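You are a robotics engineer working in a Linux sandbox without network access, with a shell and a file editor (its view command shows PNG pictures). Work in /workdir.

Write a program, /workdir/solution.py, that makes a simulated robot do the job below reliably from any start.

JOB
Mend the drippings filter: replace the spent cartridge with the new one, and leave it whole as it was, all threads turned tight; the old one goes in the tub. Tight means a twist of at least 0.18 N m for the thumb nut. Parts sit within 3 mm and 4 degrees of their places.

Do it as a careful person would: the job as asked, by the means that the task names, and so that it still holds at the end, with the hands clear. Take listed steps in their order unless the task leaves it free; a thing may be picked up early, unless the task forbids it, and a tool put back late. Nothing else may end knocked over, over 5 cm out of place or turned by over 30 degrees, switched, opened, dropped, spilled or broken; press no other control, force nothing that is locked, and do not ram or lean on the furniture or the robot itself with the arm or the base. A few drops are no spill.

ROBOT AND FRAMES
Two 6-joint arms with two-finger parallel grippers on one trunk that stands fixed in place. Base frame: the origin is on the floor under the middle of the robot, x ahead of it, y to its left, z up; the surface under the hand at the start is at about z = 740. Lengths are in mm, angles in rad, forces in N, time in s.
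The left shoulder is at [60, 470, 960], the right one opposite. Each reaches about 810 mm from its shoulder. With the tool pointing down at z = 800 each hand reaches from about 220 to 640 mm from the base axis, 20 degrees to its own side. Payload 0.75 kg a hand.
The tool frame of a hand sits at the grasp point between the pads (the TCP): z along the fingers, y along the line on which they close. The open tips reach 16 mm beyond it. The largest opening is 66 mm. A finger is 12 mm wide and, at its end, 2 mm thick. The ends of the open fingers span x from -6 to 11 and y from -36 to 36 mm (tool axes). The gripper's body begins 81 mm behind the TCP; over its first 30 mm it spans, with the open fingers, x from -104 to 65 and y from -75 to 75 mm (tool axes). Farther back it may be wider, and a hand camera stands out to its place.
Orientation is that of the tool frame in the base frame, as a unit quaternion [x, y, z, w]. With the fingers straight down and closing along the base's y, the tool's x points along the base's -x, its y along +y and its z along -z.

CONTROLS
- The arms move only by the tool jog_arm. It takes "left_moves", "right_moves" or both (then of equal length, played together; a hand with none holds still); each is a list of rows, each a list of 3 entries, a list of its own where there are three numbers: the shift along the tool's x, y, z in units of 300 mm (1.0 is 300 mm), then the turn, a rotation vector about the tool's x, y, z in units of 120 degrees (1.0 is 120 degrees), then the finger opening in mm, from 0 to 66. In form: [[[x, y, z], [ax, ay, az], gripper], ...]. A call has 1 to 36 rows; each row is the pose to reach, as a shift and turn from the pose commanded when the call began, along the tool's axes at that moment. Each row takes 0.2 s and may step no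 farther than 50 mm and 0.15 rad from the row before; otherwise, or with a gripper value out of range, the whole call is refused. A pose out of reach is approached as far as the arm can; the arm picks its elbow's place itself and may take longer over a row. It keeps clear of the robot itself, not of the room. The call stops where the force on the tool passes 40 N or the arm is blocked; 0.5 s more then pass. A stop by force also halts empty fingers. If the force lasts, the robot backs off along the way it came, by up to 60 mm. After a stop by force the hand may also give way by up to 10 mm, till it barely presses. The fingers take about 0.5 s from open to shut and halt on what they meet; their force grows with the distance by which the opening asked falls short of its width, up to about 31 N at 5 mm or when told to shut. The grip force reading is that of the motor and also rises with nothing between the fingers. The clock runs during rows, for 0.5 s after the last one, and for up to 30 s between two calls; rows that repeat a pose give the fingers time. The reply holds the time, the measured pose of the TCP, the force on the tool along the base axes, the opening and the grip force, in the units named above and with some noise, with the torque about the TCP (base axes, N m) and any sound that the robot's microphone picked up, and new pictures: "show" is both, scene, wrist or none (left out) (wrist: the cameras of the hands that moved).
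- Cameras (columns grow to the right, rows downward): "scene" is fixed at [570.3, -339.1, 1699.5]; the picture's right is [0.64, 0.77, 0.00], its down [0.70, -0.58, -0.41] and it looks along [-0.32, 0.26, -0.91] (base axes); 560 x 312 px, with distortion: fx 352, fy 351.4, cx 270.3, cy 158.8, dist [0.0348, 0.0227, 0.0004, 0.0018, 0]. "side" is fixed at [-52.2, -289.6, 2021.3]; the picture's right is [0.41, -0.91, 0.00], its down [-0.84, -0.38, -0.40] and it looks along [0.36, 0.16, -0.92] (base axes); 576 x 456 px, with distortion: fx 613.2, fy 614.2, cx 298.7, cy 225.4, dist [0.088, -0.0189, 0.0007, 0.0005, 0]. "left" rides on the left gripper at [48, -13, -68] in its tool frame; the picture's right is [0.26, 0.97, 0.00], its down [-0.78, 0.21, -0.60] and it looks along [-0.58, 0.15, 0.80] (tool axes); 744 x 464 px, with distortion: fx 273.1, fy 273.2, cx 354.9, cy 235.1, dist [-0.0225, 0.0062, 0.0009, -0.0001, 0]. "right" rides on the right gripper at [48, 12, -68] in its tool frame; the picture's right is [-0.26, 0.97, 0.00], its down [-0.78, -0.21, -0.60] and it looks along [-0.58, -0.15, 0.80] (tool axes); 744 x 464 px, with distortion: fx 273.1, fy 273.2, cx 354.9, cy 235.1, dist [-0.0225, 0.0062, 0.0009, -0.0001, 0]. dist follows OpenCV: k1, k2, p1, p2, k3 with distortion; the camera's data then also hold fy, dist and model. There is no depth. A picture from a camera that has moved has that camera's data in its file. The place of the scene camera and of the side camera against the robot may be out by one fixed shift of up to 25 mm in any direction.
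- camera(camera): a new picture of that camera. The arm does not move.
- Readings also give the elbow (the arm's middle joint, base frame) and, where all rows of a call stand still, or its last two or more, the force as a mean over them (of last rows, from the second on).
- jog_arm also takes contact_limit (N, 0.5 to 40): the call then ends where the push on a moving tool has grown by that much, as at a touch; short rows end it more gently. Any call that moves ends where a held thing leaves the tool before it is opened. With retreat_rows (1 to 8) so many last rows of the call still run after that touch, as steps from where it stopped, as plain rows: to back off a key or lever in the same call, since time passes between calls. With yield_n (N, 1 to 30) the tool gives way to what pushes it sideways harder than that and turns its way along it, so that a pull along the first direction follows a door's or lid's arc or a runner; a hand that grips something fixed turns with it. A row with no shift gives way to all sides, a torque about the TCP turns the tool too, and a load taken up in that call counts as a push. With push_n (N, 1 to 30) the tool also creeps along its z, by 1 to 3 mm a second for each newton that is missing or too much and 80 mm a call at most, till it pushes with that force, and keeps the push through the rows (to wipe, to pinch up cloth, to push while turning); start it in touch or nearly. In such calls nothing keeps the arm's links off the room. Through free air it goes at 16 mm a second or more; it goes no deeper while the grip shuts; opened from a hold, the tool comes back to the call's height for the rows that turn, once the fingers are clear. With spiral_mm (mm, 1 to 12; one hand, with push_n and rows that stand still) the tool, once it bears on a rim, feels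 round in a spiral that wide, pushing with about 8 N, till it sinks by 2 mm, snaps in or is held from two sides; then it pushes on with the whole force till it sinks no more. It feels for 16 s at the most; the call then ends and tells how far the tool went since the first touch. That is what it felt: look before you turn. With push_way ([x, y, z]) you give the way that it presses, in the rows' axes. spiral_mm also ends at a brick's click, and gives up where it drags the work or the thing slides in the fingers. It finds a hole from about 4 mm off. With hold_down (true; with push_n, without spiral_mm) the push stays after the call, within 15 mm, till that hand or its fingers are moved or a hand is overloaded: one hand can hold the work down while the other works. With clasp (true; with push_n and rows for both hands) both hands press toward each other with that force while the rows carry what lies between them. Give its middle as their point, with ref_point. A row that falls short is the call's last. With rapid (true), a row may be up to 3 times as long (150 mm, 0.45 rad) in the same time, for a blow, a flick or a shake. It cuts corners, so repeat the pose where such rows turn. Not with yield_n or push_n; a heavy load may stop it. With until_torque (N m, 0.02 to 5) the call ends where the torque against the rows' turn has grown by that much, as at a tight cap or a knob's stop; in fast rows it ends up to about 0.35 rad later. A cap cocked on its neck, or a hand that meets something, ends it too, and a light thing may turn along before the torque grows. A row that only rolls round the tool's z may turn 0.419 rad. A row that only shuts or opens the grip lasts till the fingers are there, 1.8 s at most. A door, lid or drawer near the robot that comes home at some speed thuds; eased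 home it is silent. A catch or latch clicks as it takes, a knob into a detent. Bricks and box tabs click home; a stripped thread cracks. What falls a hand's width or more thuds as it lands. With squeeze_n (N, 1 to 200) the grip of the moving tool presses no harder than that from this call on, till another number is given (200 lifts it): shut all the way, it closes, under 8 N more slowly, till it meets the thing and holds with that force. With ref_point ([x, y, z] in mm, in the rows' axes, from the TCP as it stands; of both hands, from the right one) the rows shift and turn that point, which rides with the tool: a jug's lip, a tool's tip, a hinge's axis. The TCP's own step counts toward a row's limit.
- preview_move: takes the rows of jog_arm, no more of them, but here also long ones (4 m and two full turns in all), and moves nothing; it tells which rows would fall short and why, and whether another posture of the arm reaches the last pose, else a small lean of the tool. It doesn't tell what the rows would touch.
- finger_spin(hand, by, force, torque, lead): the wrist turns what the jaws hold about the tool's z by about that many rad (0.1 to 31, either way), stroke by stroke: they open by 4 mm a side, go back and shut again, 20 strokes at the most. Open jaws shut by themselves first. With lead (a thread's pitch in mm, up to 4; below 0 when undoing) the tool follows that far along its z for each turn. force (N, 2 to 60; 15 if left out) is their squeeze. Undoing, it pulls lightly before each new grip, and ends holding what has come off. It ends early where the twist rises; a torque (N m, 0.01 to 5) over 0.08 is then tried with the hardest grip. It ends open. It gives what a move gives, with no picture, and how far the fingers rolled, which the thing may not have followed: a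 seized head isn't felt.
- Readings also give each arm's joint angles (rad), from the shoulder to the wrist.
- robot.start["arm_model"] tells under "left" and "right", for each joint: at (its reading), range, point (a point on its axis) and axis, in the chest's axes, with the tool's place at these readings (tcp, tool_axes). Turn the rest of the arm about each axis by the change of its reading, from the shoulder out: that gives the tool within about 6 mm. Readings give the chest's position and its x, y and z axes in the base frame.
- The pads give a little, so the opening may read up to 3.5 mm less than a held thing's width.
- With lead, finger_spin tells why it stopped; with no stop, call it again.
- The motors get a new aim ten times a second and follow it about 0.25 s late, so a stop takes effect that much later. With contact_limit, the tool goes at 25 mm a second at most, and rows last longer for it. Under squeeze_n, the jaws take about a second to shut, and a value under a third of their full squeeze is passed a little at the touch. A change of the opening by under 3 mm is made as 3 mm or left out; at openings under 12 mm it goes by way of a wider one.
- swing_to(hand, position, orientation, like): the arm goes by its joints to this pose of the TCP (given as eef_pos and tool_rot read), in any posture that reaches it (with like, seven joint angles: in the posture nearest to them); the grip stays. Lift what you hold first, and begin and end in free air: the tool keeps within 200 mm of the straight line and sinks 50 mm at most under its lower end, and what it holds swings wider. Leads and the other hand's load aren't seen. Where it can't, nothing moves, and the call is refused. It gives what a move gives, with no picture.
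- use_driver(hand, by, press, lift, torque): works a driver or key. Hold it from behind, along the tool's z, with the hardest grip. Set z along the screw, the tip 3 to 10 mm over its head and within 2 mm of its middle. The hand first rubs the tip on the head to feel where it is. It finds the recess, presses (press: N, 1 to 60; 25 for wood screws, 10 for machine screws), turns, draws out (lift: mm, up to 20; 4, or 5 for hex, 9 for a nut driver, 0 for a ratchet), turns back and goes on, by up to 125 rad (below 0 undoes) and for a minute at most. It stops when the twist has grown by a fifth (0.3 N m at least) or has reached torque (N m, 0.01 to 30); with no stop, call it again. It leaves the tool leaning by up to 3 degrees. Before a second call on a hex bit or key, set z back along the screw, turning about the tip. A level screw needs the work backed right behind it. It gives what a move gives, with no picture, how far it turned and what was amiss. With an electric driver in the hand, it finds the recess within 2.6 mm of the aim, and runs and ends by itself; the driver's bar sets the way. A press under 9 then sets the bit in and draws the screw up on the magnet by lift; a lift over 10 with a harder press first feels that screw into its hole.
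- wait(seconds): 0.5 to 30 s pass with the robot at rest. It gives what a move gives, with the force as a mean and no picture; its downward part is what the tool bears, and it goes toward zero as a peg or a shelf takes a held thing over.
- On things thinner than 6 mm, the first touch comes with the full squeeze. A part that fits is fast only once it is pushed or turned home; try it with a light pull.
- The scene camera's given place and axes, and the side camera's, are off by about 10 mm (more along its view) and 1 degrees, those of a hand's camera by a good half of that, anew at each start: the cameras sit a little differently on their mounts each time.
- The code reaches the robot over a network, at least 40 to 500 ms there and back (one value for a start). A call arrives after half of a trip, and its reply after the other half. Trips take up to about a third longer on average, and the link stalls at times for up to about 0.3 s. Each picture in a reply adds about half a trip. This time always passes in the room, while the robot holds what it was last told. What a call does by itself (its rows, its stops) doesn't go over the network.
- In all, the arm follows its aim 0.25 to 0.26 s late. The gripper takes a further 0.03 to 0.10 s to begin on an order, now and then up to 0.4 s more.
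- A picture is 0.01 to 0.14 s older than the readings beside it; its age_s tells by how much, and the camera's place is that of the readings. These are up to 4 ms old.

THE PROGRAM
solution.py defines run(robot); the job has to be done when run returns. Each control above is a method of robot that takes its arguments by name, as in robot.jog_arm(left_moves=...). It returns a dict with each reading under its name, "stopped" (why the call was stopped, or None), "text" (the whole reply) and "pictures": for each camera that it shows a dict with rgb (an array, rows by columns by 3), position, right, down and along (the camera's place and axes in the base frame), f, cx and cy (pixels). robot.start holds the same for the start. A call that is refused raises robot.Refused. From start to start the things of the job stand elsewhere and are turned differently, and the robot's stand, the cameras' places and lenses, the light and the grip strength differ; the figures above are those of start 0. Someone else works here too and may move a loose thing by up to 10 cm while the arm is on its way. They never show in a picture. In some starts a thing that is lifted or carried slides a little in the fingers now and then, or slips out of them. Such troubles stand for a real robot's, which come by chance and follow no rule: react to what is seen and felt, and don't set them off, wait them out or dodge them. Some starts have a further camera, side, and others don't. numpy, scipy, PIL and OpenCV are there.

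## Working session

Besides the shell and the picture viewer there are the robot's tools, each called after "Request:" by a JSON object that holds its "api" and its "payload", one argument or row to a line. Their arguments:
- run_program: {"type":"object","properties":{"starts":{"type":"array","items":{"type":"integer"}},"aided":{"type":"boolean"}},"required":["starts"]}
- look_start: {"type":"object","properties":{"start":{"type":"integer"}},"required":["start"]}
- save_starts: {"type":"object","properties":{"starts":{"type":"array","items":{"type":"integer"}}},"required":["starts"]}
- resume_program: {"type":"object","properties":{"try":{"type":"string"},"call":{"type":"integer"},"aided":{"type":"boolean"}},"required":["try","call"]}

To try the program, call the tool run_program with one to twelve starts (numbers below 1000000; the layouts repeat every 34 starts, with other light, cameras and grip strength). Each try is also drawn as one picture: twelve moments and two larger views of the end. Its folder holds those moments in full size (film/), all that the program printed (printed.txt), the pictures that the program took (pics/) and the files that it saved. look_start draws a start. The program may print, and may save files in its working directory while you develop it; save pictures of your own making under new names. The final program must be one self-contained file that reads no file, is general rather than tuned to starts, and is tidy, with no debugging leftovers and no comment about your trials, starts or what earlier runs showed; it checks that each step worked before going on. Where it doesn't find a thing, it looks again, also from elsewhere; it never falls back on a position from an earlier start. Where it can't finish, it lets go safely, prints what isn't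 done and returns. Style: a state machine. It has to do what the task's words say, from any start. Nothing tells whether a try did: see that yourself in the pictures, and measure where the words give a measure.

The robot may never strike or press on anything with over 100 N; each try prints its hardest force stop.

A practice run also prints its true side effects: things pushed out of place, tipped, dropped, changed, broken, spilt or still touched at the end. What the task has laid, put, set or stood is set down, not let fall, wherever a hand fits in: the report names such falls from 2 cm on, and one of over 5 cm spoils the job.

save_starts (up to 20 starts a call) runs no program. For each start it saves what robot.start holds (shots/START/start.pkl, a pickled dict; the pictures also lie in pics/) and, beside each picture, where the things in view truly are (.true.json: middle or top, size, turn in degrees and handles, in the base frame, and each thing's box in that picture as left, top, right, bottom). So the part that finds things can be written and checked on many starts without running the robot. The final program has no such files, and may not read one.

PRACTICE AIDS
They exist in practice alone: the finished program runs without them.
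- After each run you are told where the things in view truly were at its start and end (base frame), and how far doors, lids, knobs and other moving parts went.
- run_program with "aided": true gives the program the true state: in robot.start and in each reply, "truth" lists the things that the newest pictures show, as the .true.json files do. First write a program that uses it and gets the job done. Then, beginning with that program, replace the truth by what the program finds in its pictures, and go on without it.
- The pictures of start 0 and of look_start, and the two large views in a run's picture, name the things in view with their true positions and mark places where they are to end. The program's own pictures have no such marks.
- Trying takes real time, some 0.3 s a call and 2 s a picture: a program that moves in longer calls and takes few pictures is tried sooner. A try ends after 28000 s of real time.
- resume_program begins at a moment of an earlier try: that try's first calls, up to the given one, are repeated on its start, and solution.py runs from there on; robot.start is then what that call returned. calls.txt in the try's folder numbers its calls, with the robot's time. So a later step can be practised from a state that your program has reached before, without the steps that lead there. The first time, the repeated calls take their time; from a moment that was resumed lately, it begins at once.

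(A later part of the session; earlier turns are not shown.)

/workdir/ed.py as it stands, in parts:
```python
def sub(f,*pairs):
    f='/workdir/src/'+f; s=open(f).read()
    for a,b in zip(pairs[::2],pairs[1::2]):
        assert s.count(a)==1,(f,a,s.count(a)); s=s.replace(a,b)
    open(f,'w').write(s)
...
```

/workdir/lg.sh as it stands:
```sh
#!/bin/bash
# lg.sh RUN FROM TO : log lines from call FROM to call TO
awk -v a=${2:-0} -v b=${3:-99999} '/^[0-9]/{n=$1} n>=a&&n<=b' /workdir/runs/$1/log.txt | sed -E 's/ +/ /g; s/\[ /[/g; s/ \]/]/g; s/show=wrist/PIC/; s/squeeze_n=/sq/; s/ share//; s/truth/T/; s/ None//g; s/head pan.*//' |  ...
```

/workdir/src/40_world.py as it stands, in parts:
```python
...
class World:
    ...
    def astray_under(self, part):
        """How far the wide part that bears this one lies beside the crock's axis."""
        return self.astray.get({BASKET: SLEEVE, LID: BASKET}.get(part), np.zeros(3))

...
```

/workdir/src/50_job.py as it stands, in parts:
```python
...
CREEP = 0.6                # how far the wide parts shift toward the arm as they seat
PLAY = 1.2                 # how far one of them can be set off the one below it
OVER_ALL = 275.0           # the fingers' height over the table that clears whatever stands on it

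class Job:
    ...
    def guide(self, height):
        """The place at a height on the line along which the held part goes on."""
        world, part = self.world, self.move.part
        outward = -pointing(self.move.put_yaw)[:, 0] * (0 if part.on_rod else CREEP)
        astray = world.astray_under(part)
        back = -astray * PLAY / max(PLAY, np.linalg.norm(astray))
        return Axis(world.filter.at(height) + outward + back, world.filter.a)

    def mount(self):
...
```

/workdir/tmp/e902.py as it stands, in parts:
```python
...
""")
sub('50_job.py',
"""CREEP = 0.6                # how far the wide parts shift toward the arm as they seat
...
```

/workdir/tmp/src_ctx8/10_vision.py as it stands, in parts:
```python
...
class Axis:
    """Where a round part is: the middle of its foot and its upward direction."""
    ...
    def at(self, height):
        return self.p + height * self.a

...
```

```bash
cd /workdir && ./lg.sh 042_start102 0 99 150
```

```text
== MOUNT strainer basket rise -0.3
1 l 21 t 874.2 [387.4 34.1 983.8] [0.8 -0.7] F [2 -1 3] Tz -0.05 roll 0.00 gap 13.1 
2 l 1 PIC t 875.2 [387.4 33.9 981.2] [0.6 -0.6] F [-5 8 -1] Tz 0.01 roll 0.00 gap 13.1 
 T drippings crock [396.0, 43.0, 816.0] -112.0 0
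 T clamp disc [396.0, 43.0, 874.0] -106.0 0
 T hopper sleeve [396.0, 44.0, 875.0] -114.0 0
 T strainer basket [397.0, 38.0, 971.0] -111.0 1
 T filter lid [547.0, 331.0, 759.0] -74.0 0
 T thumb nut [396.0, 43.0, 887.0] -111.0 0
 T spent cartridge [352.0, -298.0, 761.0] -58.0 0
 fit see_held 0.68/310 [385.8 36.3 956.8] [-0.6 0.3] moved [0. -0. 2.4] 
3 l 3 t 877.6 [386.5 37.2 961.3] [0.1 -0.4] F [12 -16 1] Tz 0.01 roll 0.00 gap 13.1 
4 l 1 t 878.7 [386.6 36.9 958.] [-0. -0.2] F [-1 2 1] Tz 0.0 roll 0.02 gap 13.1 
5 l 1 PIC t 879.7 [386.7 36.7 957.2] [0.1 -0.2] F [1 -2 3] Tz -0.02 roll 0.02 gap 13.1 
 T strainer basket [396.0, 41.0, 947.0] -110.0 0
 fit see_held 0.65/312 [384.8 39.3 932.8] [-0.1 0.] moved [-0. -0. 2.5] 
6 l 3 t 881.8 [386.4 37.7 945.4] [-0.4 0.2] F [2 -4 4] Tz 0.03 roll 0.00 gap 13.1 
7 l 1 t 882.8 [386.2 38.1 937.2] [-0.2 -0.1] F [15 -21 0] Tz 0.0 roll 0.00 gap 13.1 
8 l 1 t 883.9 [386.1 38.4 928.6] [-0.2 -0.2] F [2 -2 5] Tz 0.04 roll -0.00 gap 13.1 
9 l 1 t 884.9 [386.7 37.8 928.5] [-0. -0.4] F [-11 14 4] Tz 0.0 roll -0.00 gap 13.1 
10 l 3 t 886.4 [387.1 37.4 928.2] [0.2 -0.7] F [0 1 15] Tz -0.03 roll -0.00 gap 13.1 
11 l 1 t 887.5 [387. 37.5 928.5] [0.3 -0.8] F [6 -8 3] Tz 0.0 roll -0.00 gap 13.1 
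12 l 1 t 888.5 [387. 37.5 928.5] [0.2 -0.9] F [0 0 -2] Tz -0.03 roll -0.00 gap 13.1 
13 l 1 t 889.8 [387. 37.6 928.5] [0.3 -1.2] F [6 -8 2] Tz 0.0 roll -0.00 gap 13.1 
14 l 1 t 890.9 [386.1 37.8 928.7] [-0. -1.2] F [4 -5 2] Tz 0.06 roll -0.00 gap 13.1 
15 l 1 t 892.0 [386.4 37.6 928.5] [0.2 -1.5] F [11 -13 8] Tz -0.04 roll -0.00 gap 13.1 
16 l 1 t 893.0 [386.3 37.8 928.6] [0.2 -1.5] F [1 -3 0] Tz -0.07 roll 0.01 gap 13.1 
== RELEASE strainer basket rise -0.3
17 l 1 t 894.1 [386.5 37.7 928.5] [0.3 -1.6] F [12 -17 8] Tz -0.03 roll 0.01 gap 13.1 
18 l 2 sq200 t 895.6 [385.5 38.8 926.3] [0. -1.4] F [9 -12 3] Tz -0.07 roll 0.01 gap 38.1 
19 l 4 t 897.2 [384. 40.9 961.8] [-0.4 -1.] F [-10 12 -5] Tz 0.02 roll 0.01 gap 38.1 
20 l 1 PIC t 898.3 [384.1 41. 961.9] [-0.4 -1.] F [-9 11 -5] Tz 0.06 roll 0.01 gap 38.1 
 T hopper sleeve [396.0, 43.0, 875.0] -114.0 0
 T strainer basket [396.0, 42.0, 918.0] -110.0 0
 fit see_filter 0.63/256 [383.9 40.8 827.1] [0.1 -0.2] moved [-0.3 -1.6 -0.6] 
 fit see 0.66/410 [384. 40.5 903.6] [0.1 -0.3] moved [-0. 0. 0.] 
== astray strainer basket [0. -2.5 0.]
== CHOOSE rise -0.3
== APPROACH filter lid left 15 w29 yaw -17 -53 FILTER [384. 40. 924.] rise -0.3
21 l 6 t 901.6 [385.7 40.4 997.] [8.7 -11.5] F [13 -16 3] Tz -0.03 roll 0.00 gap 56.0 
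22 l 1 PIC t 902.7 [385.1 40.5 996.6] [8.7 -11.6] F [12 -15 3] Tz -0.02 roll 0.00 gap 56.0 
 fit see_filter 0.68/239 [383.7 40.8 827.1] [0.1 -0.] moved [-0.2 0. 0.] 
23 l 18 t 907.9 [538.3 326.8 817.6] [13.9 -3.9] F [2 -1 4] Tz 0.04 roll 0.01 gap 56.0 
24 l 1 PIC t 908.9 [538.1 326.9 816.] [13.8 -3.9] F [1 0 5] Tz 0.03 roll 0.01 gap 56.0 
 fit see 0.80/189 [537.9 327.1 737.9] [0.1 -0.2] moved [0.2 -0.1 -0.4] 
25 l 3 t 911.6 [538.2 327.7 791.2] [13.9 -4.] F [0 0 4] Tz -0.02 roll 0.00 gap 56.0 
26 l 1 PIC t 912.7 [538.1 327.8 790.9] [13.8 -4.] F [0 0 5] Tz 0.0 roll 0.00 gap 56.0 
 fit see 0.76/190 [538.1 326.9 737.9] [-0. -0.2] moved [0.2 -0.1 0.1] 
== GRASP filter lid rise -0.3
27 l 3 t 914.6 [539.7 326.6 776.6] [14.1 -4.3] F [-10 4 4] Tz -0.02 roll -0.00 gap 56.0 
28 l 2 sq200 t 916.6 [541. 325.5 776.7] [14.5 -4.2] F [-7 2 3] Tz -0.04 roll 0.01 gap 28.8 
29 l 4 t 918.3 [538.8 326.4 798.5] [14.1 -3.9] F [-1 0 -10] Tz -0.01 roll 0.01 gap 28.8 
30 l 1 PIC t 919.4 [539. 326.3 799.1] [14.2 -3.9] F [1 0 -9] Tz 0.03 roll 0.01 gap 28.8 
 T filter lid [546.0, 331.0, 781.0] -74.0 0
 fit see_held 0.78/147 [536.3 327.4 760.2] [0.2 -0.6] moved [0.5 -0.6 2.4] 
== MOUNT filter lid rise -0.3
31 l 19 t 924.7 [385.4 41.5 984.7] [8.9 -12.1] F [2 -2 3] Tz -0.05 roll -0.00 gap 28.8 
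32 l 1 PIC t 925.7 [385.2 41.4 983.9] [8.9 -12.1] F [1 -1 4] Tz 0.01 roll -0.00 gap 28.8 
 T filter lid [395.0, 45.0, 962.0] -110.0 1
 fit see_held 0.78/150 [383.5 43.7 941.4] [0.7 -0.6] moved [-0. 0.2 -1.1] 
33 l 1 t 927.3 [385.3 41. 975.4] [9.2 -12.3] F [12 -16 0] Tz -0.02 roll -0.01 gap 28.8 
34 l 1 t 928.3 [384.5 41.7 975.6] [9.3 -12.5] F [5 -8 -4] Tz -0.03 roll -0.01 gap 28.8 
35 l 1 t 929.4 [385.8 40.6 977.3] [9.7 -12.9] F [11 -15 -2] Tz 0.01 roll -0.02 gap 28.8 
36 l 1 t 930.5 [385.8 40.4 978.] [9.8 -13.1] F [11 -14 -2] Tz 0.01 roll -0.00 gap 28.8 
37 l 1 t 931.5 [385.6 41.2 977.4] [9.7 -12.9] F [5 -7 0] Tz 0.02 roll -0.01 gap 28.8 
38 l 1 PIC t 932.6 [385.4 41.4 977.2] [9.7 -12.9] F [4 -6 0] Tz 0.02 roll -0.01 gap 28.8 
 T filter lid [396.0, 45.0, 955.0] -110.0 0
 fit see_held 0.78/150 [384.4 43.1 934.7] [-0.1 0.1] moved [-0. 0. 2.5] 
39 l 3 t 934.5 [384.4 41.7 967.3] [9.3 -12.6] F [2 -2 6] Tz -0.04 roll -0.01 gap 28.8 
40 l 3 t 936.0 [385.8 39.7 967.] [9.8 -13.3] F [4 -6 17] Tz 0.04 roll -0.01 gap 28.8 
41 l 1 t 937.0 [384.7 41.2 967.9] [9.7 -13.] F [4 -6 -5] Tz 0.01 roll -0.03 gap 28.8 
== RELEASE filter lid rise -0.3
42 l 1 t 938.2 [384.6 41.1 968.2] [9.7 -13.1] F [-3 3 -3] Tz -0.03 roll -0.03 gap 28.8 
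43 l 2 sq200 t 939.6 [384.6 41.6 968.3] [9.7 -12.9] F [0 1 -2] Tz 0.0 roll -0.03 gap 55.7 
44 l 4 t 941.3 [384.3 42.1 1011.7] [9.6 -12.8] F [1 0 -7] Tz 0.0 roll -0.03 gap 55.7 
45 l 1 PIC t 942.4 [384.4 41.9 1012.3] [9.6 -12.9] F [1 -1 -7] Tz 0.01 roll -0.03 gap 55.7 
 T strainer basket [395.0, 44.0, 918.0] -110.0 0
 T filter lid [395.0, 45.0, 945.0] -111.0 0
 fit see_filter 0.80/154 [382.2 44. 827.9] [0.3 -0.1] moved [-1.5 3.1 0.8] 
 fit see 0.83/183 [382.8 43.8 924.9] [0.6 -0.1] moved [0. 0. 0.] 
== astray filter lid [-0.96 0.57 0.]
== CHOOSE rise -0.3
== FINISH filter lid rise -0.3
46 l 18 t 947.6 [237.8 380. 1089.9] [-0.3 0.] F [8 -6 4] Tz 0.0 roll 0.20 gap 65.9 
== cpu 6.78
```

```bash
cd /workdir && cat > tmp/e903.py <<'E'
from ed import *
sub('50_job.py',
"""PLAY = 1.2                 # how far one of them can be set off the one below it
""", "",
"""        astray = world.astray_under(part)
        back = -astray * PLAY / max(PLAY, np.linalg.norm(astray))
        return Axis(world.filter.at(height) + outward + back, world.filter.a)
""",
"""        return Axis(world.filter.at(height) + outward - world.astray_under(part), world.filter.a)
""",
'''"""The place at a height on the line along which the held part goes on."""''',
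'''"""The place at a height on the line along which the held part goes on: the crock's axis."""''')
E
PYTHONPATH=. python3 tmp/e903.py && ./mk.sh
```

```text
1954 solution.py
```

Request:
{"api": "run_program", "payload": {
  "starts": [113,114,115,116,117,118,119,120,121,122,123,124],
  "aided": true
}}

```text
start 113: the program ran to its end; ended at 762 s after 479 calls; force stops 0; side effects: none; picture: runs/043_start113/film.png
truly, at the start (base frame, mm): drippings crock middle [348.0, 30.0, 816.0], turned -90.0 degrees; new cartridge middle [544.0, -6.0, 757.0], turned 154.0 degrees; hopper sleeve middle [348.0, 30.0, 875.0], turned -90.0 degrees; strainer basket middle [348.0, 30.0, 918.0], turned -90.0 degrees; filter lid middle [348.0, 30.0, 945.0], turned -90.0 degrees; scrap top [358.0, -203.0, 744.0], turned -77.0 degrees; tub middle [358.0, -203.0, 760.0], turned -77.0 degrees
truly, at the end (base frame, mm): drippings crock middle [347.0, 31.0, 816.0], turned -90.0 degrees; new cartridge middle [348.0, 31.0, 851.0], turned -174.0 degrees; hopper sleeve middle [347.0, 32.0, 875.0], turned -90.0 degrees; strainer basket middle [347.0, 31.0, 918.0], turned -91.0 degrees; filter lid middle [348.0, 31.0, 945.0], turned -90.0 degrees; spent cartridge middle [356.0, -202.0, 761.0], turned -49.0 degrees; scrap top [359.0, -202.0, 744.0], turned -77.0 degrees; tub middle [359.0, -202.0, 760.0], turned -77.0 degrees
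The new cartridge is in, the filter is whole and tight, and the spent one is in the tub.

start 114: the program ran to its end; ended at 841 s after 505 calls; force stops 1, the hardest at 42 N; side effects: none; picture: runs/043_start114/film.png
truly, at the start (base frame, mm): drippings crock middle [398.0, 119.0, 816.0], turned -155.0 degrees; new cartridge middle [421.0, -105.0, 757.0], turned 80.0 degrees; hopper sleeve middle [398.0, 119.0, 875.0], turned -155.0 degrees; strainer basket middle [398.0, 119.0, 918.0], turned -155.0 degrees; filter lid middle [398.0, 119.0, 945.0], turned -155.0 degrees; scrap top [280.0, -168.0, 744.0], turned -103.0 degrees; tub middle [280.0, -168.0, 760.0], turned -103.0 degrees
truly, at the end (base frame, mm): drippings crock middle [398.0, 120.0, 816.0], turned -155.0 degrees; new cartridge middle [398.0, 119.0, 851.0], turned -167.0 degrees; hopper sleeve middle [398.0, 120.0, 875.0], turned -157.0 degrees; strainer basket middle [398.0, 120.0, 918.0], turned -154.0 degrees; filter lid middle [399.0, 120.0, 945.0], turned -155.0 degrees; spent cartridge middle [284.0, -171.0, 761.0], turned -150.0 degrees; scrap top [280.0, -169.0, 744.0], turned -103.0 degrees; kit label middle [347.0, 650.0, 815.0], turned -90.0 degrees; tub middle [280.0, -169.0, 760.0], turned -103.0 degrees; label feeder middle [373.0, 650.0, 777.0], turned -90.0 degrees
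truly, parts that move: green box right inner wall turns from 90 (shut) to 0 (open) degrees: 0 at the start, 0 to 0 on the way, 0 at the end; green box right lid wing turns from 90 (shut) to 0 (open) degrees: 0 at the start, 0 to 0 on the way, 0 at the end
setback at call 306 GRASP the fingers missed the thumb nut
The new cartridge is in, the filter is whole and tight, and the spent one is in the tub.

start 115: the program ran to its end; ended at 868 s after 511 calls; force stops 0; side effects: none; picture: runs/043_start115/film.png
truly, at the start (base frame, mm): drippings crock middle [333.0, 49.0, 816.0], turned -33.0 degrees; new cartridge middle [537.0, -94.0, 757.0], turned -175.0 degrees; hopper sleeve middle [333.0, 49.0, 875.0], turned -33.0 degrees; strainer basket middle [333.0, 49.0, 918.0], turned -33.0 degrees; filter lid middle [333.0, 49.0, 945.0], turned -33.0 degrees; scrap top [341.0, -332.0, 744.0], turned -107.0 degrees; tub middle [341.0, -332.0, 760.0], turned -107.0 degrees
truly, at the end (base frame, mm): drippings crock middle [333.0, 49.0, 816.0], turned -34.0 degrees; new cartridge middle [334.0, 49.0, 851.0], turned -94.0 degrees; hopper sleeve middle [332.0, 49.0, 875.0], turned -51.0 degrees; strainer basket middle [333.0, 49.0, 918.0], turned -34.0 degrees; filter lid middle [333.0, 49.0, 945.0], turned -35.0 degrees; spent cartridge middle [336.0, -326.0, 761.0], turned 7.0 degrees; scrap top [343.0, -330.0, 744.0], turned -107.0 degrees; tub middle [343.0, -330.0, 760.0], turned -107.0 degrees
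truly, parts that move: green box right inner wall turns from 90 (shut) to 0 (open) degrees: 0 at the start, 0 to 0 on the way, 0 at the end; green box right wall top turns from 90 (shut) to 0 (open) degrees: 0 at the start, 0 to 0 on the way, 0 at the end; green box right outer wall turns from 90 (shut) to 0 (open) degrees: 0 at the start, 0 to 0 on the way, 0 at the end; green box right front ear turns from 90 (shut) to 0 (open) degrees: -0 at the start, -0 to -0 on the way, -0 at the end; green box right lid wing turns from 90 (shut) to 0 (open) degrees: 0 at the start, 0 to 0 on the way, 0 at the end
setback at call 233 APPROACH the new cartridge isn't where it was
setback at call 415 MOUNT stopped in row 6 (left hand): the held thing left the tool; the commanded pose is now the measured one
The new cartridge is in, the filter is whole and tight, and the spent one is in the tub.

start 116: the program ran to its end; ended at 760 s after 479 calls; force stops 0; side effects: none; picture: runs/043_start116/film.png
truly, at the start (base frame, mm): drippings crock middle [321.0, 67.0, 816.0], turned -145.0 degrees; new cartridge middle [318.0, -110.0, 757.0], turned -74.0 degrees; hopper sleeve middle [321.0, 67.0, 875.0], turned -145.0 degrees; strainer basket middle [321.0, 67.0, 918.0], turned -145.0 degrees; filter lid middle [321.0, 67.0, 945.0], turned -145.0 degrees; scrap top [396.0, -332.0, 744.0], turned -72.0 degrees; tub middle [396.0, -332.0, 760.0], turned -72.0 degrees; drippings filter leaflet middle [591.0, 65.0, 873.0], turned -108.0 degrees
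truly, at the end (base frame, mm): drippings crock middle [321.0, 68.0, 816.0], turned -145.0 degrees; new cartridge middle [321.0, 68.0, 851.0], turned -110.0 degrees; hopper sleeve middle [320.0, 68.0, 875.0], turned -143.0 degrees; strainer basket middle [321.0, 68.0, 918.0], turned -138.0 degrees; filter lid middle [321.0, 68.0, 945.0], turned -145.0 degrees; spent cartridge middle [401.0, -327.0, 761.0], turned 115.0 degrees; scrap top [398.0, -332.0, 744.0], turned -72.0 degrees; tub middle [398.0, -332.0, 760.0], turned -72.0 degrees; kit label middle [347.0, 650.0, 815.0], turned -90.0 degrees; label feeder middle [373.0, 650.0, 777.0], turned -90.0 degrees
truly, parts that move: green box right lid wing turns from 90 (shut) to 0 (open) degrees: 0 at the start, 0 to 0 on the way, 0 at the end
The new cartridge is in, the filter is whole and tight, and the spent one is in the tub.

start 117: the program ran to its end; ended at 957 s after 522 calls; force stops 0; side effects: none; picture: runs/043_start117/film.png
truly, at the start (base frame, mm): drippings crock middle [359.0, 52.0, 816.0], turned -127.0 degrees; new cartridge middle [470.0, -90.0, 757.0], turned 41.0 degrees; hopper sleeve middle [359.0, 52.0, 875.0], turned -127.0 degrees; strainer basket middle [359.0, 52.0, 918.0], turned -127.0 degrees; filter lid middle [359.0, 52.0, 945.0], turned -127.0 degrees; scrap top [333.0, -238.0, 744.0], turned -113.0 degrees; tub middle [333.0, -238.0, 760.0], turned -113.0 degrees; drippings filter leaflet middle [655.0, -59.0, 873.0], turned -81.0 degrees
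truly, at the end (base frame, mm): drippings crock middle [357.0, 53.0, 816.0], turned -129.0 degrees; new cartridge middle [357.0, 53.0, 851.0], turned 16.0 degrees; hopper sleeve middle [357.0, 52.0, 875.0], turned -147.0 degrees; strainer basket middle [356.0, 52.0, 918.0], turned -128.0 degrees; filter lid middle [356.0, 52.0, 945.0], turned -126.0 degrees; spent cartridge middle [331.0, -238.0, 761.0], turned -86.0 degrees; scrap top [335.0, -236.0, 744.0], turned -113.0 degrees; tub middle [335.0, -236.0, 760.0], turned -113.0 degrees
setback at call 240 APPROACH the new cartridge isn't where it was
The new cartridge is in, the filter is whole and tight, and the spent one is in the tub.

start 118: the program ran to its end; ended at 783 s after 474 calls; force stops 1, the hardest at 40 N; side effects: none; picture: runs/043_start118/film.png
truly, at the start (base frame, mm): drippings crock middle [314.0, 123.0, 816.0], turned -58.0 degrees; new cartridge middle [316.0, -86.0, 757.0], turned 113.0 degrees; hopper sleeve middle [314.0, 123.0, 875.0], turned -58.0 degrees; strainer basket middle [314.0, 123.0, 918.0], turned -58.0 degrees; filter lid middle [314.0, 123.0, 945.0], turned -58.0 degrees; scrap top [446.0, -333.0, 744.0], turned -86.0 degrees; tub middle [446.0, -333.0, 760.0], turned -86.0 degrees
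truly, at the end (base frame, mm): drippings crock middle [314.0, 124.0, 816.0], turned -58.0 degrees; new cartridge middle [314.0, 123.0, 851.0], turned 125.0 degrees; hopper sleeve middle [314.0, 124.0, 875.0], turned -62.0 degrees; strainer basket middle [313.0, 124.0, 918.0], turned -60.0 degrees; filter lid middle [314.0, 123.0, 945.0], turned -59.0 degrees; spent cartridge middle [425.0, -331.0, 761.0], turned -26.0 degrees; scrap top [440.0, -334.0, 744.0], turned -88.0 degrees; tub middle [440.0, -334.0, 760.0], turned -88.0 degrees
truly, parts that move: green box right inner wall turns from 90 (shut) to 0 (open) degrees: 0 at the start, 0 to 0 on the way, 0 at the end
setback at call 194 SET_DOWN stopped in row 3 (left hand): the force on the tool passed its limit at 40 N (the readings are from after the stop); the commanded pose is now the measured one
The new cartridge is in, the filter is whole and tight, and the spent one is in the tub.

start 119: the program ran to its end; ended at 870 s after 493 calls; force stops 0; side effects: none; picture: runs/043_start119/film.png
truly, at the start (base frame, mm): drippings crock middle [298.0, 25.0, 816.0], turned -27.0 degrees; new cartridge middle [450.0, -169.0, 757.0], turned 138.0 degrees; hopper sleeve middle [298.0, 25.0, 875.0], turned -27.0 degrees; strainer basket middle [298.0, 25.0, 918.0], turned -27.0 degrees; filter lid middle [298.0, 25.0, 945.0], turned -27.0 degrees; scrap top [398.0, -368.0, 744.0], turned -96.0 degrees; tub middle [398.0, -368.0, 760.0], turned -96.0 degrees
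truly, at the end (base frame, mm): drippings crock middle [296.0, 26.0, 816.0], turned -28.0 degrees; new cartridge middle [296.0, 26.0, 851.0], turned 177.0 degrees; hopper sleeve middle [296.0, 25.0, 875.0], turned -30.0 degrees; strainer basket middle [295.0, 26.0, 918.0], turned -28.0 degrees; filter lid middle [295.0, 25.0, 945.0], turned -27.0 degrees; spent cartridge middle [393.0, -368.0, 761.0], turned -74.0 degrees; scrap top [401.0, -367.0, 744.0], turned -96.0 degrees; kit label middle [347.0, 600.0, 815.0], turned -90.0 degrees; tub middle [401.0, -367.0, 760.0], turned -96.0 degrees; label feeder middle [373.0, 600.0, 777.0], turned -90.0 degrees
truly, parts that move: green box right lid wing turns from 90 (shut) to 0 (open) degrees: 0 at the start, 0 to 0 on the way, 0 at the end
The new cartridge is in, the filter is whole and tight, and the spent one is in the tub.

start 120: the program ran to its end; ended at 904 s after 487 calls; force stops 0; side effects: none; picture: runs/043_start120/film.png
truly, at the start (base frame, mm): drippings crock middle [372.0, 113.0, 816.0], turned -30.0 degrees; new cartridge middle [426.0, -86.0, 757.0], turned 110.0 degrees; hopper sleeve middle [372.0, 113.0, 875.0], turned -30.0 degrees; strainer basket middle [372.0, 113.0, 918.0], turned -30.0 degrees; filter lid middle [372.0, 113.0, 945.0], turned -30.0 degrees; scrap top [367.0, -248.0, 744.0], turned -79.0 degrees; tub middle [367.0, -248.0, 760.0], turned -79.0 degrees
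truly, at the end (base frame, mm): drippings crock middle [371.0, 114.0, 816.0], turned -30.0 degrees; new cartridge middle [372.0, 113.0, 851.0], turned 73.0 degrees; hopper sleeve middle [371.0, 114.0, 875.0], turned -31.0 degrees; strainer basket middle [372.0, 114.0, 918.0], turned -31.0 degrees; filter lid middle [372.0, 114.0, 945.0], turned -33.0 degrees; spent cartridge middle [361.0, -248.0, 761.0], turned 24.0 degrees; scrap top [367.0, -248.0, 744.0], turned -79.0 degrees; tub middle [367.0, -248.0, 760.0], turned -79.0 degrees; label feeder middle [373.0, 650.0, 777.0], turned -90.0 degrees
truly, parts that move: green box right inner wall turns from 90 (shut) to 0 (open) degrees: 0 at the start, 0 to 0 on the way, 0 at the end; green box right outer wall turns from 90 (shut) to 0 (open) degrees: 0 at the start, 0 to 0 on the way, 0 at the end; green box right back ear turns from 90 (shut) to 0 (open) degrees: 0 at the start, 0 to 0 on the way, 0 at the end
The new cartridge is in, the filter is whole and tight, and the spent one is in the tub.

start 121: the program ran to its end; ended at 841 s after 510 calls; force stops 0; side effects: none; picture: runs/043_start121/film.png
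truly, at the start (base frame, mm): drippings crock middle [330.0, -36.0, 816.0], turned -107.0 degrees; new cartridge middle [433.0, -166.0, 757.0], turned 129.0 degrees; hopper sleeve middle [330.0, -36.0, 875.0], turned -107.0 degrees; strainer basket middle [330.0, -36.0, 918.0], turned -107.0 degrees; filter lid middle [330.0, -36.0, 945.0], turned -107.0 degrees; scrap top [468.0, -306.0, 744.0], turned -106.0 degrees; tub middle [468.0, -306.0, 760.0], turned -106.0 degrees; drippings filter leaflet middle [662.0, 50.0, 873.0], turned -74.0 degrees
truly, at the end (base frame, mm): drippings crock middle [329.0, -36.0, 816.0], turned -107.0 degrees; new cartridge middle [329.0, -35.0, 851.0], turned 115.0 degrees; hopper sleeve middle [329.0, -37.0, 875.0], turned -105.0 degrees; strainer basket middle [330.0, -36.0, 918.0], turned -160.0 degrees; filter lid middle [330.0, -37.0, 945.0], turned -109.0 degrees; spent cartridge middle [463.0, -305.0, 761.0], turned -142.0 degrees; scrap top [470.0, -306.0, 744.0], turned -106.0 degrees; tub middle [470.0, -306.0, 760.0], turned -106.0 degrees; kit label middle [397.0, 650.0, 815.0], turned -90.0 degrees
setback at call 452 APPROACH the strainer basket isn't where it was
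The new cartridge is in, the filter is whole and tight, and the spent one is in the tub.

start 122: the program ran to its end; ended at 852 s after 485 calls; force stops 0; side effects: none; picture: runs/043_start122/film.png
truly, at the start (base frame, mm): drippings crock middle [327.0, 58.0, 816.0], turned -67.0 degrees; new cartridge middle [474.0, 4.0, 757.0], turned -163.0 degrees; hopper sleeve middle [327.0, 58.0, 875.0], turned -67.0 degrees; strainer basket middle [327.0, 58.0, 918.0], turned -67.0 degrees; filter lid middle [327.0, 58.0, 945.0], turned -67.0 degrees; scrap top [351.0, -240.0, 744.0], turned -97.0 degrees; tub middle [351.0, -240.0, 760.0], turned -97.0 degrees
truly, at the end (base frame, mm): drippings crock middle [326.0, 58.0, 816.0], turned -67.0 degrees; new cartridge middle [326.0, 59.0, 851.0], turned 166.0 degrees; hopper sleeve middle [326.0, 59.0, 875.0], turned -69.0 degrees; strainer basket middle [327.0, 58.0, 918.0], turned -65.0 degrees; filter lid middle [327.0, 57.0, 945.0], turned -67.0 degrees; spent cartridge middle [342.0, -239.0, 761.0], turned -31.0 degrees; scrap top [352.0, -239.0, 744.0], turned -98.0 degrees; tub middle [352.0, -239.0, 760.0], turned -98.0 degrees
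The new cartridge is in, the filter is whole and tight, and the spent one is in the tub.

start 123: the program ran to its end; ended at 1627 s after 751 calls; force stops 0; side effects: none; picture: runs/043_start123/film.png
truly, at the start (base frame, mm): drippings crock middle [446.0, 56.0, 816.0], turned -54.0 degrees; new cartridge middle [518.0, -92.0, 757.0], turned -120.0 degrees; hopper sleeve middle [446.0, 56.0, 875.0], turned -54.0 degrees; strainer basket middle [446.0, 56.0, 918.0], turned -54.0 degrees; filter lid middle [446.0, 56.0, 945.0], turned -54.0 degrees; scrap top [651.0, -156.0, 744.0], turned 170.0 degrees
truly, at the end (base frame, mm): drippings crock middle [445.0, 57.0, 816.0], turned -55.0 degrees; red seal disc middle [445.0, 57.0, 831.0], turned -55.0 degrees; new cartridge middle [445.0, 57.0, 851.0], turned -76.0 degrees; clamp disc middle [445.0, 57.0, 874.0], turned -25.0 degrees; hopper sleeve middle [379.0, 183.0, 795.0], turned -28.0 degrees; strainer basket middle [313.0, -58.0, 754.0], turned -57.0 degrees; filter lid middle [508.0, 214.0, 759.0], turned -37.0 degrees; thumb nut middle [445.0, 57.0, 887.0], turned -45.0 degrees; spent cartridge middle [647.0, -164.0, 761.0], turned -79.0 degrees; scrap top [652.0, -158.0, 744.0], turned 171.0 degrees; kit label middle [447.0, 650.0, 815.0], turned -90.0 degrees
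truly, parts that move: green box right inner wall turns from 90 (shut) to 0 (open) degrees: 0 at the start, 0 to 0 on the way, 0 at the end
setback at call 467 MOUNT stopped in row 7 (left hand): the held thing left the tool; the commanded pose is now the measured one
setback at call 496 SEARCH the hopper sleeve wasn't found
setback at call 522 SEARCH the hopper sleeve wasn't found
setback at call 550 APPROACH the hopper sleeve isn't where it was
setback at call 579 APPROACH the hopper sleeve isn't where it was
setback at call 608 APPROACH the hopper sleeve isn't where it was
setback at call 637 APPROACH the hopper sleeve isn't where it was
setback at call 664 SEARCH the hopper sleeve wasn't found
setback at call 690 SEARCH the hopper sleeve wasn't found
setback at call 718 APPROACH the hopper sleeve isn't where it was
setback at call 747 APPROACH the hopper sleeve isn't where it was
Given up, as the hopper sleeve isn't where it was. Not done: the hopper sleeve isn't on the filter; the strainer basket isn't on the filter; the filter lid isn't on the filter.

start 124: the program ran to its end; ended at 938 s after 487 calls; force stops 0; side effects: none; picture: runs/043_start124/film.png
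truly, at the start (base frame, mm): drippings crock middle [448.0, 128.0, 816.0], turned -100.0 degrees; new cartridge middle [551.0, -18.0, 757.0], turned 78.0 degrees; hopper sleeve middle [448.0, 128.0, 875.0], turned -100.0 degrees; strainer basket middle [448.0, 128.0, 918.0], turned -100.0 degrees; filter lid middle [448.0, 128.0, 945.0], turned -100.0 degrees; scrap top [388.0, -220.0, 744.0], turned -56.0 degrees; tub middle [388.0, -220.0, 760.0], turned -56.0 degrees
truly, at the end (base frame, mm): drippings crock middle [448.0, 129.0, 816.0], turned -100.0 degrees; new cartridge middle [448.0, 129.0, 851.0], turned 64.0 degrees; hopper sleeve middle [448.0, 130.0, 875.0], turned -100.0 degrees; strainer basket middle [448.0, 129.0, 918.0], turned -100.0 degrees; filter lid middle [448.0, 130.0, 945.0], turned -99.0 degrees; spent cartridge middle [379.0, -221.0, 761.0], turned -41.0 degrees; scrap top [383.0, -225.0, 744.0], turned -59.0 degrees; tub middle [383.0, -225.0, 760.0], turned -59.0 degrees; kit label middle [447.0, 650.0, 815.0], turned -90.0 degrees
truly, parts that move: green box right inner wall turns from 90 (shut) to 0 (open) degrees: 0 at the start, 0 to 0 on the way, 0 at the end; green box right wall top turns from 90 (shut) to 0 (open) degrees: 0 at the start, 0 to 0 on the way, 0 at the end; green box right back ear turns from 90 (shut) to 0 (open) degrees: 0 at the start, 0 to 0 on the way, 0 at the end; green box right outer wall turns from 90 (shut) to 0 (open) degrees: 0 at the start, 0 to 0 on the way, 0 at the end; green box right lid wing turns from 90 (shut) to 0 (open) degrees: 0 at the start, 0 to 0 on the way, 0 at the end
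The new cartridge is in, the filter is whole and tight, and the spent one is in the tub.
```

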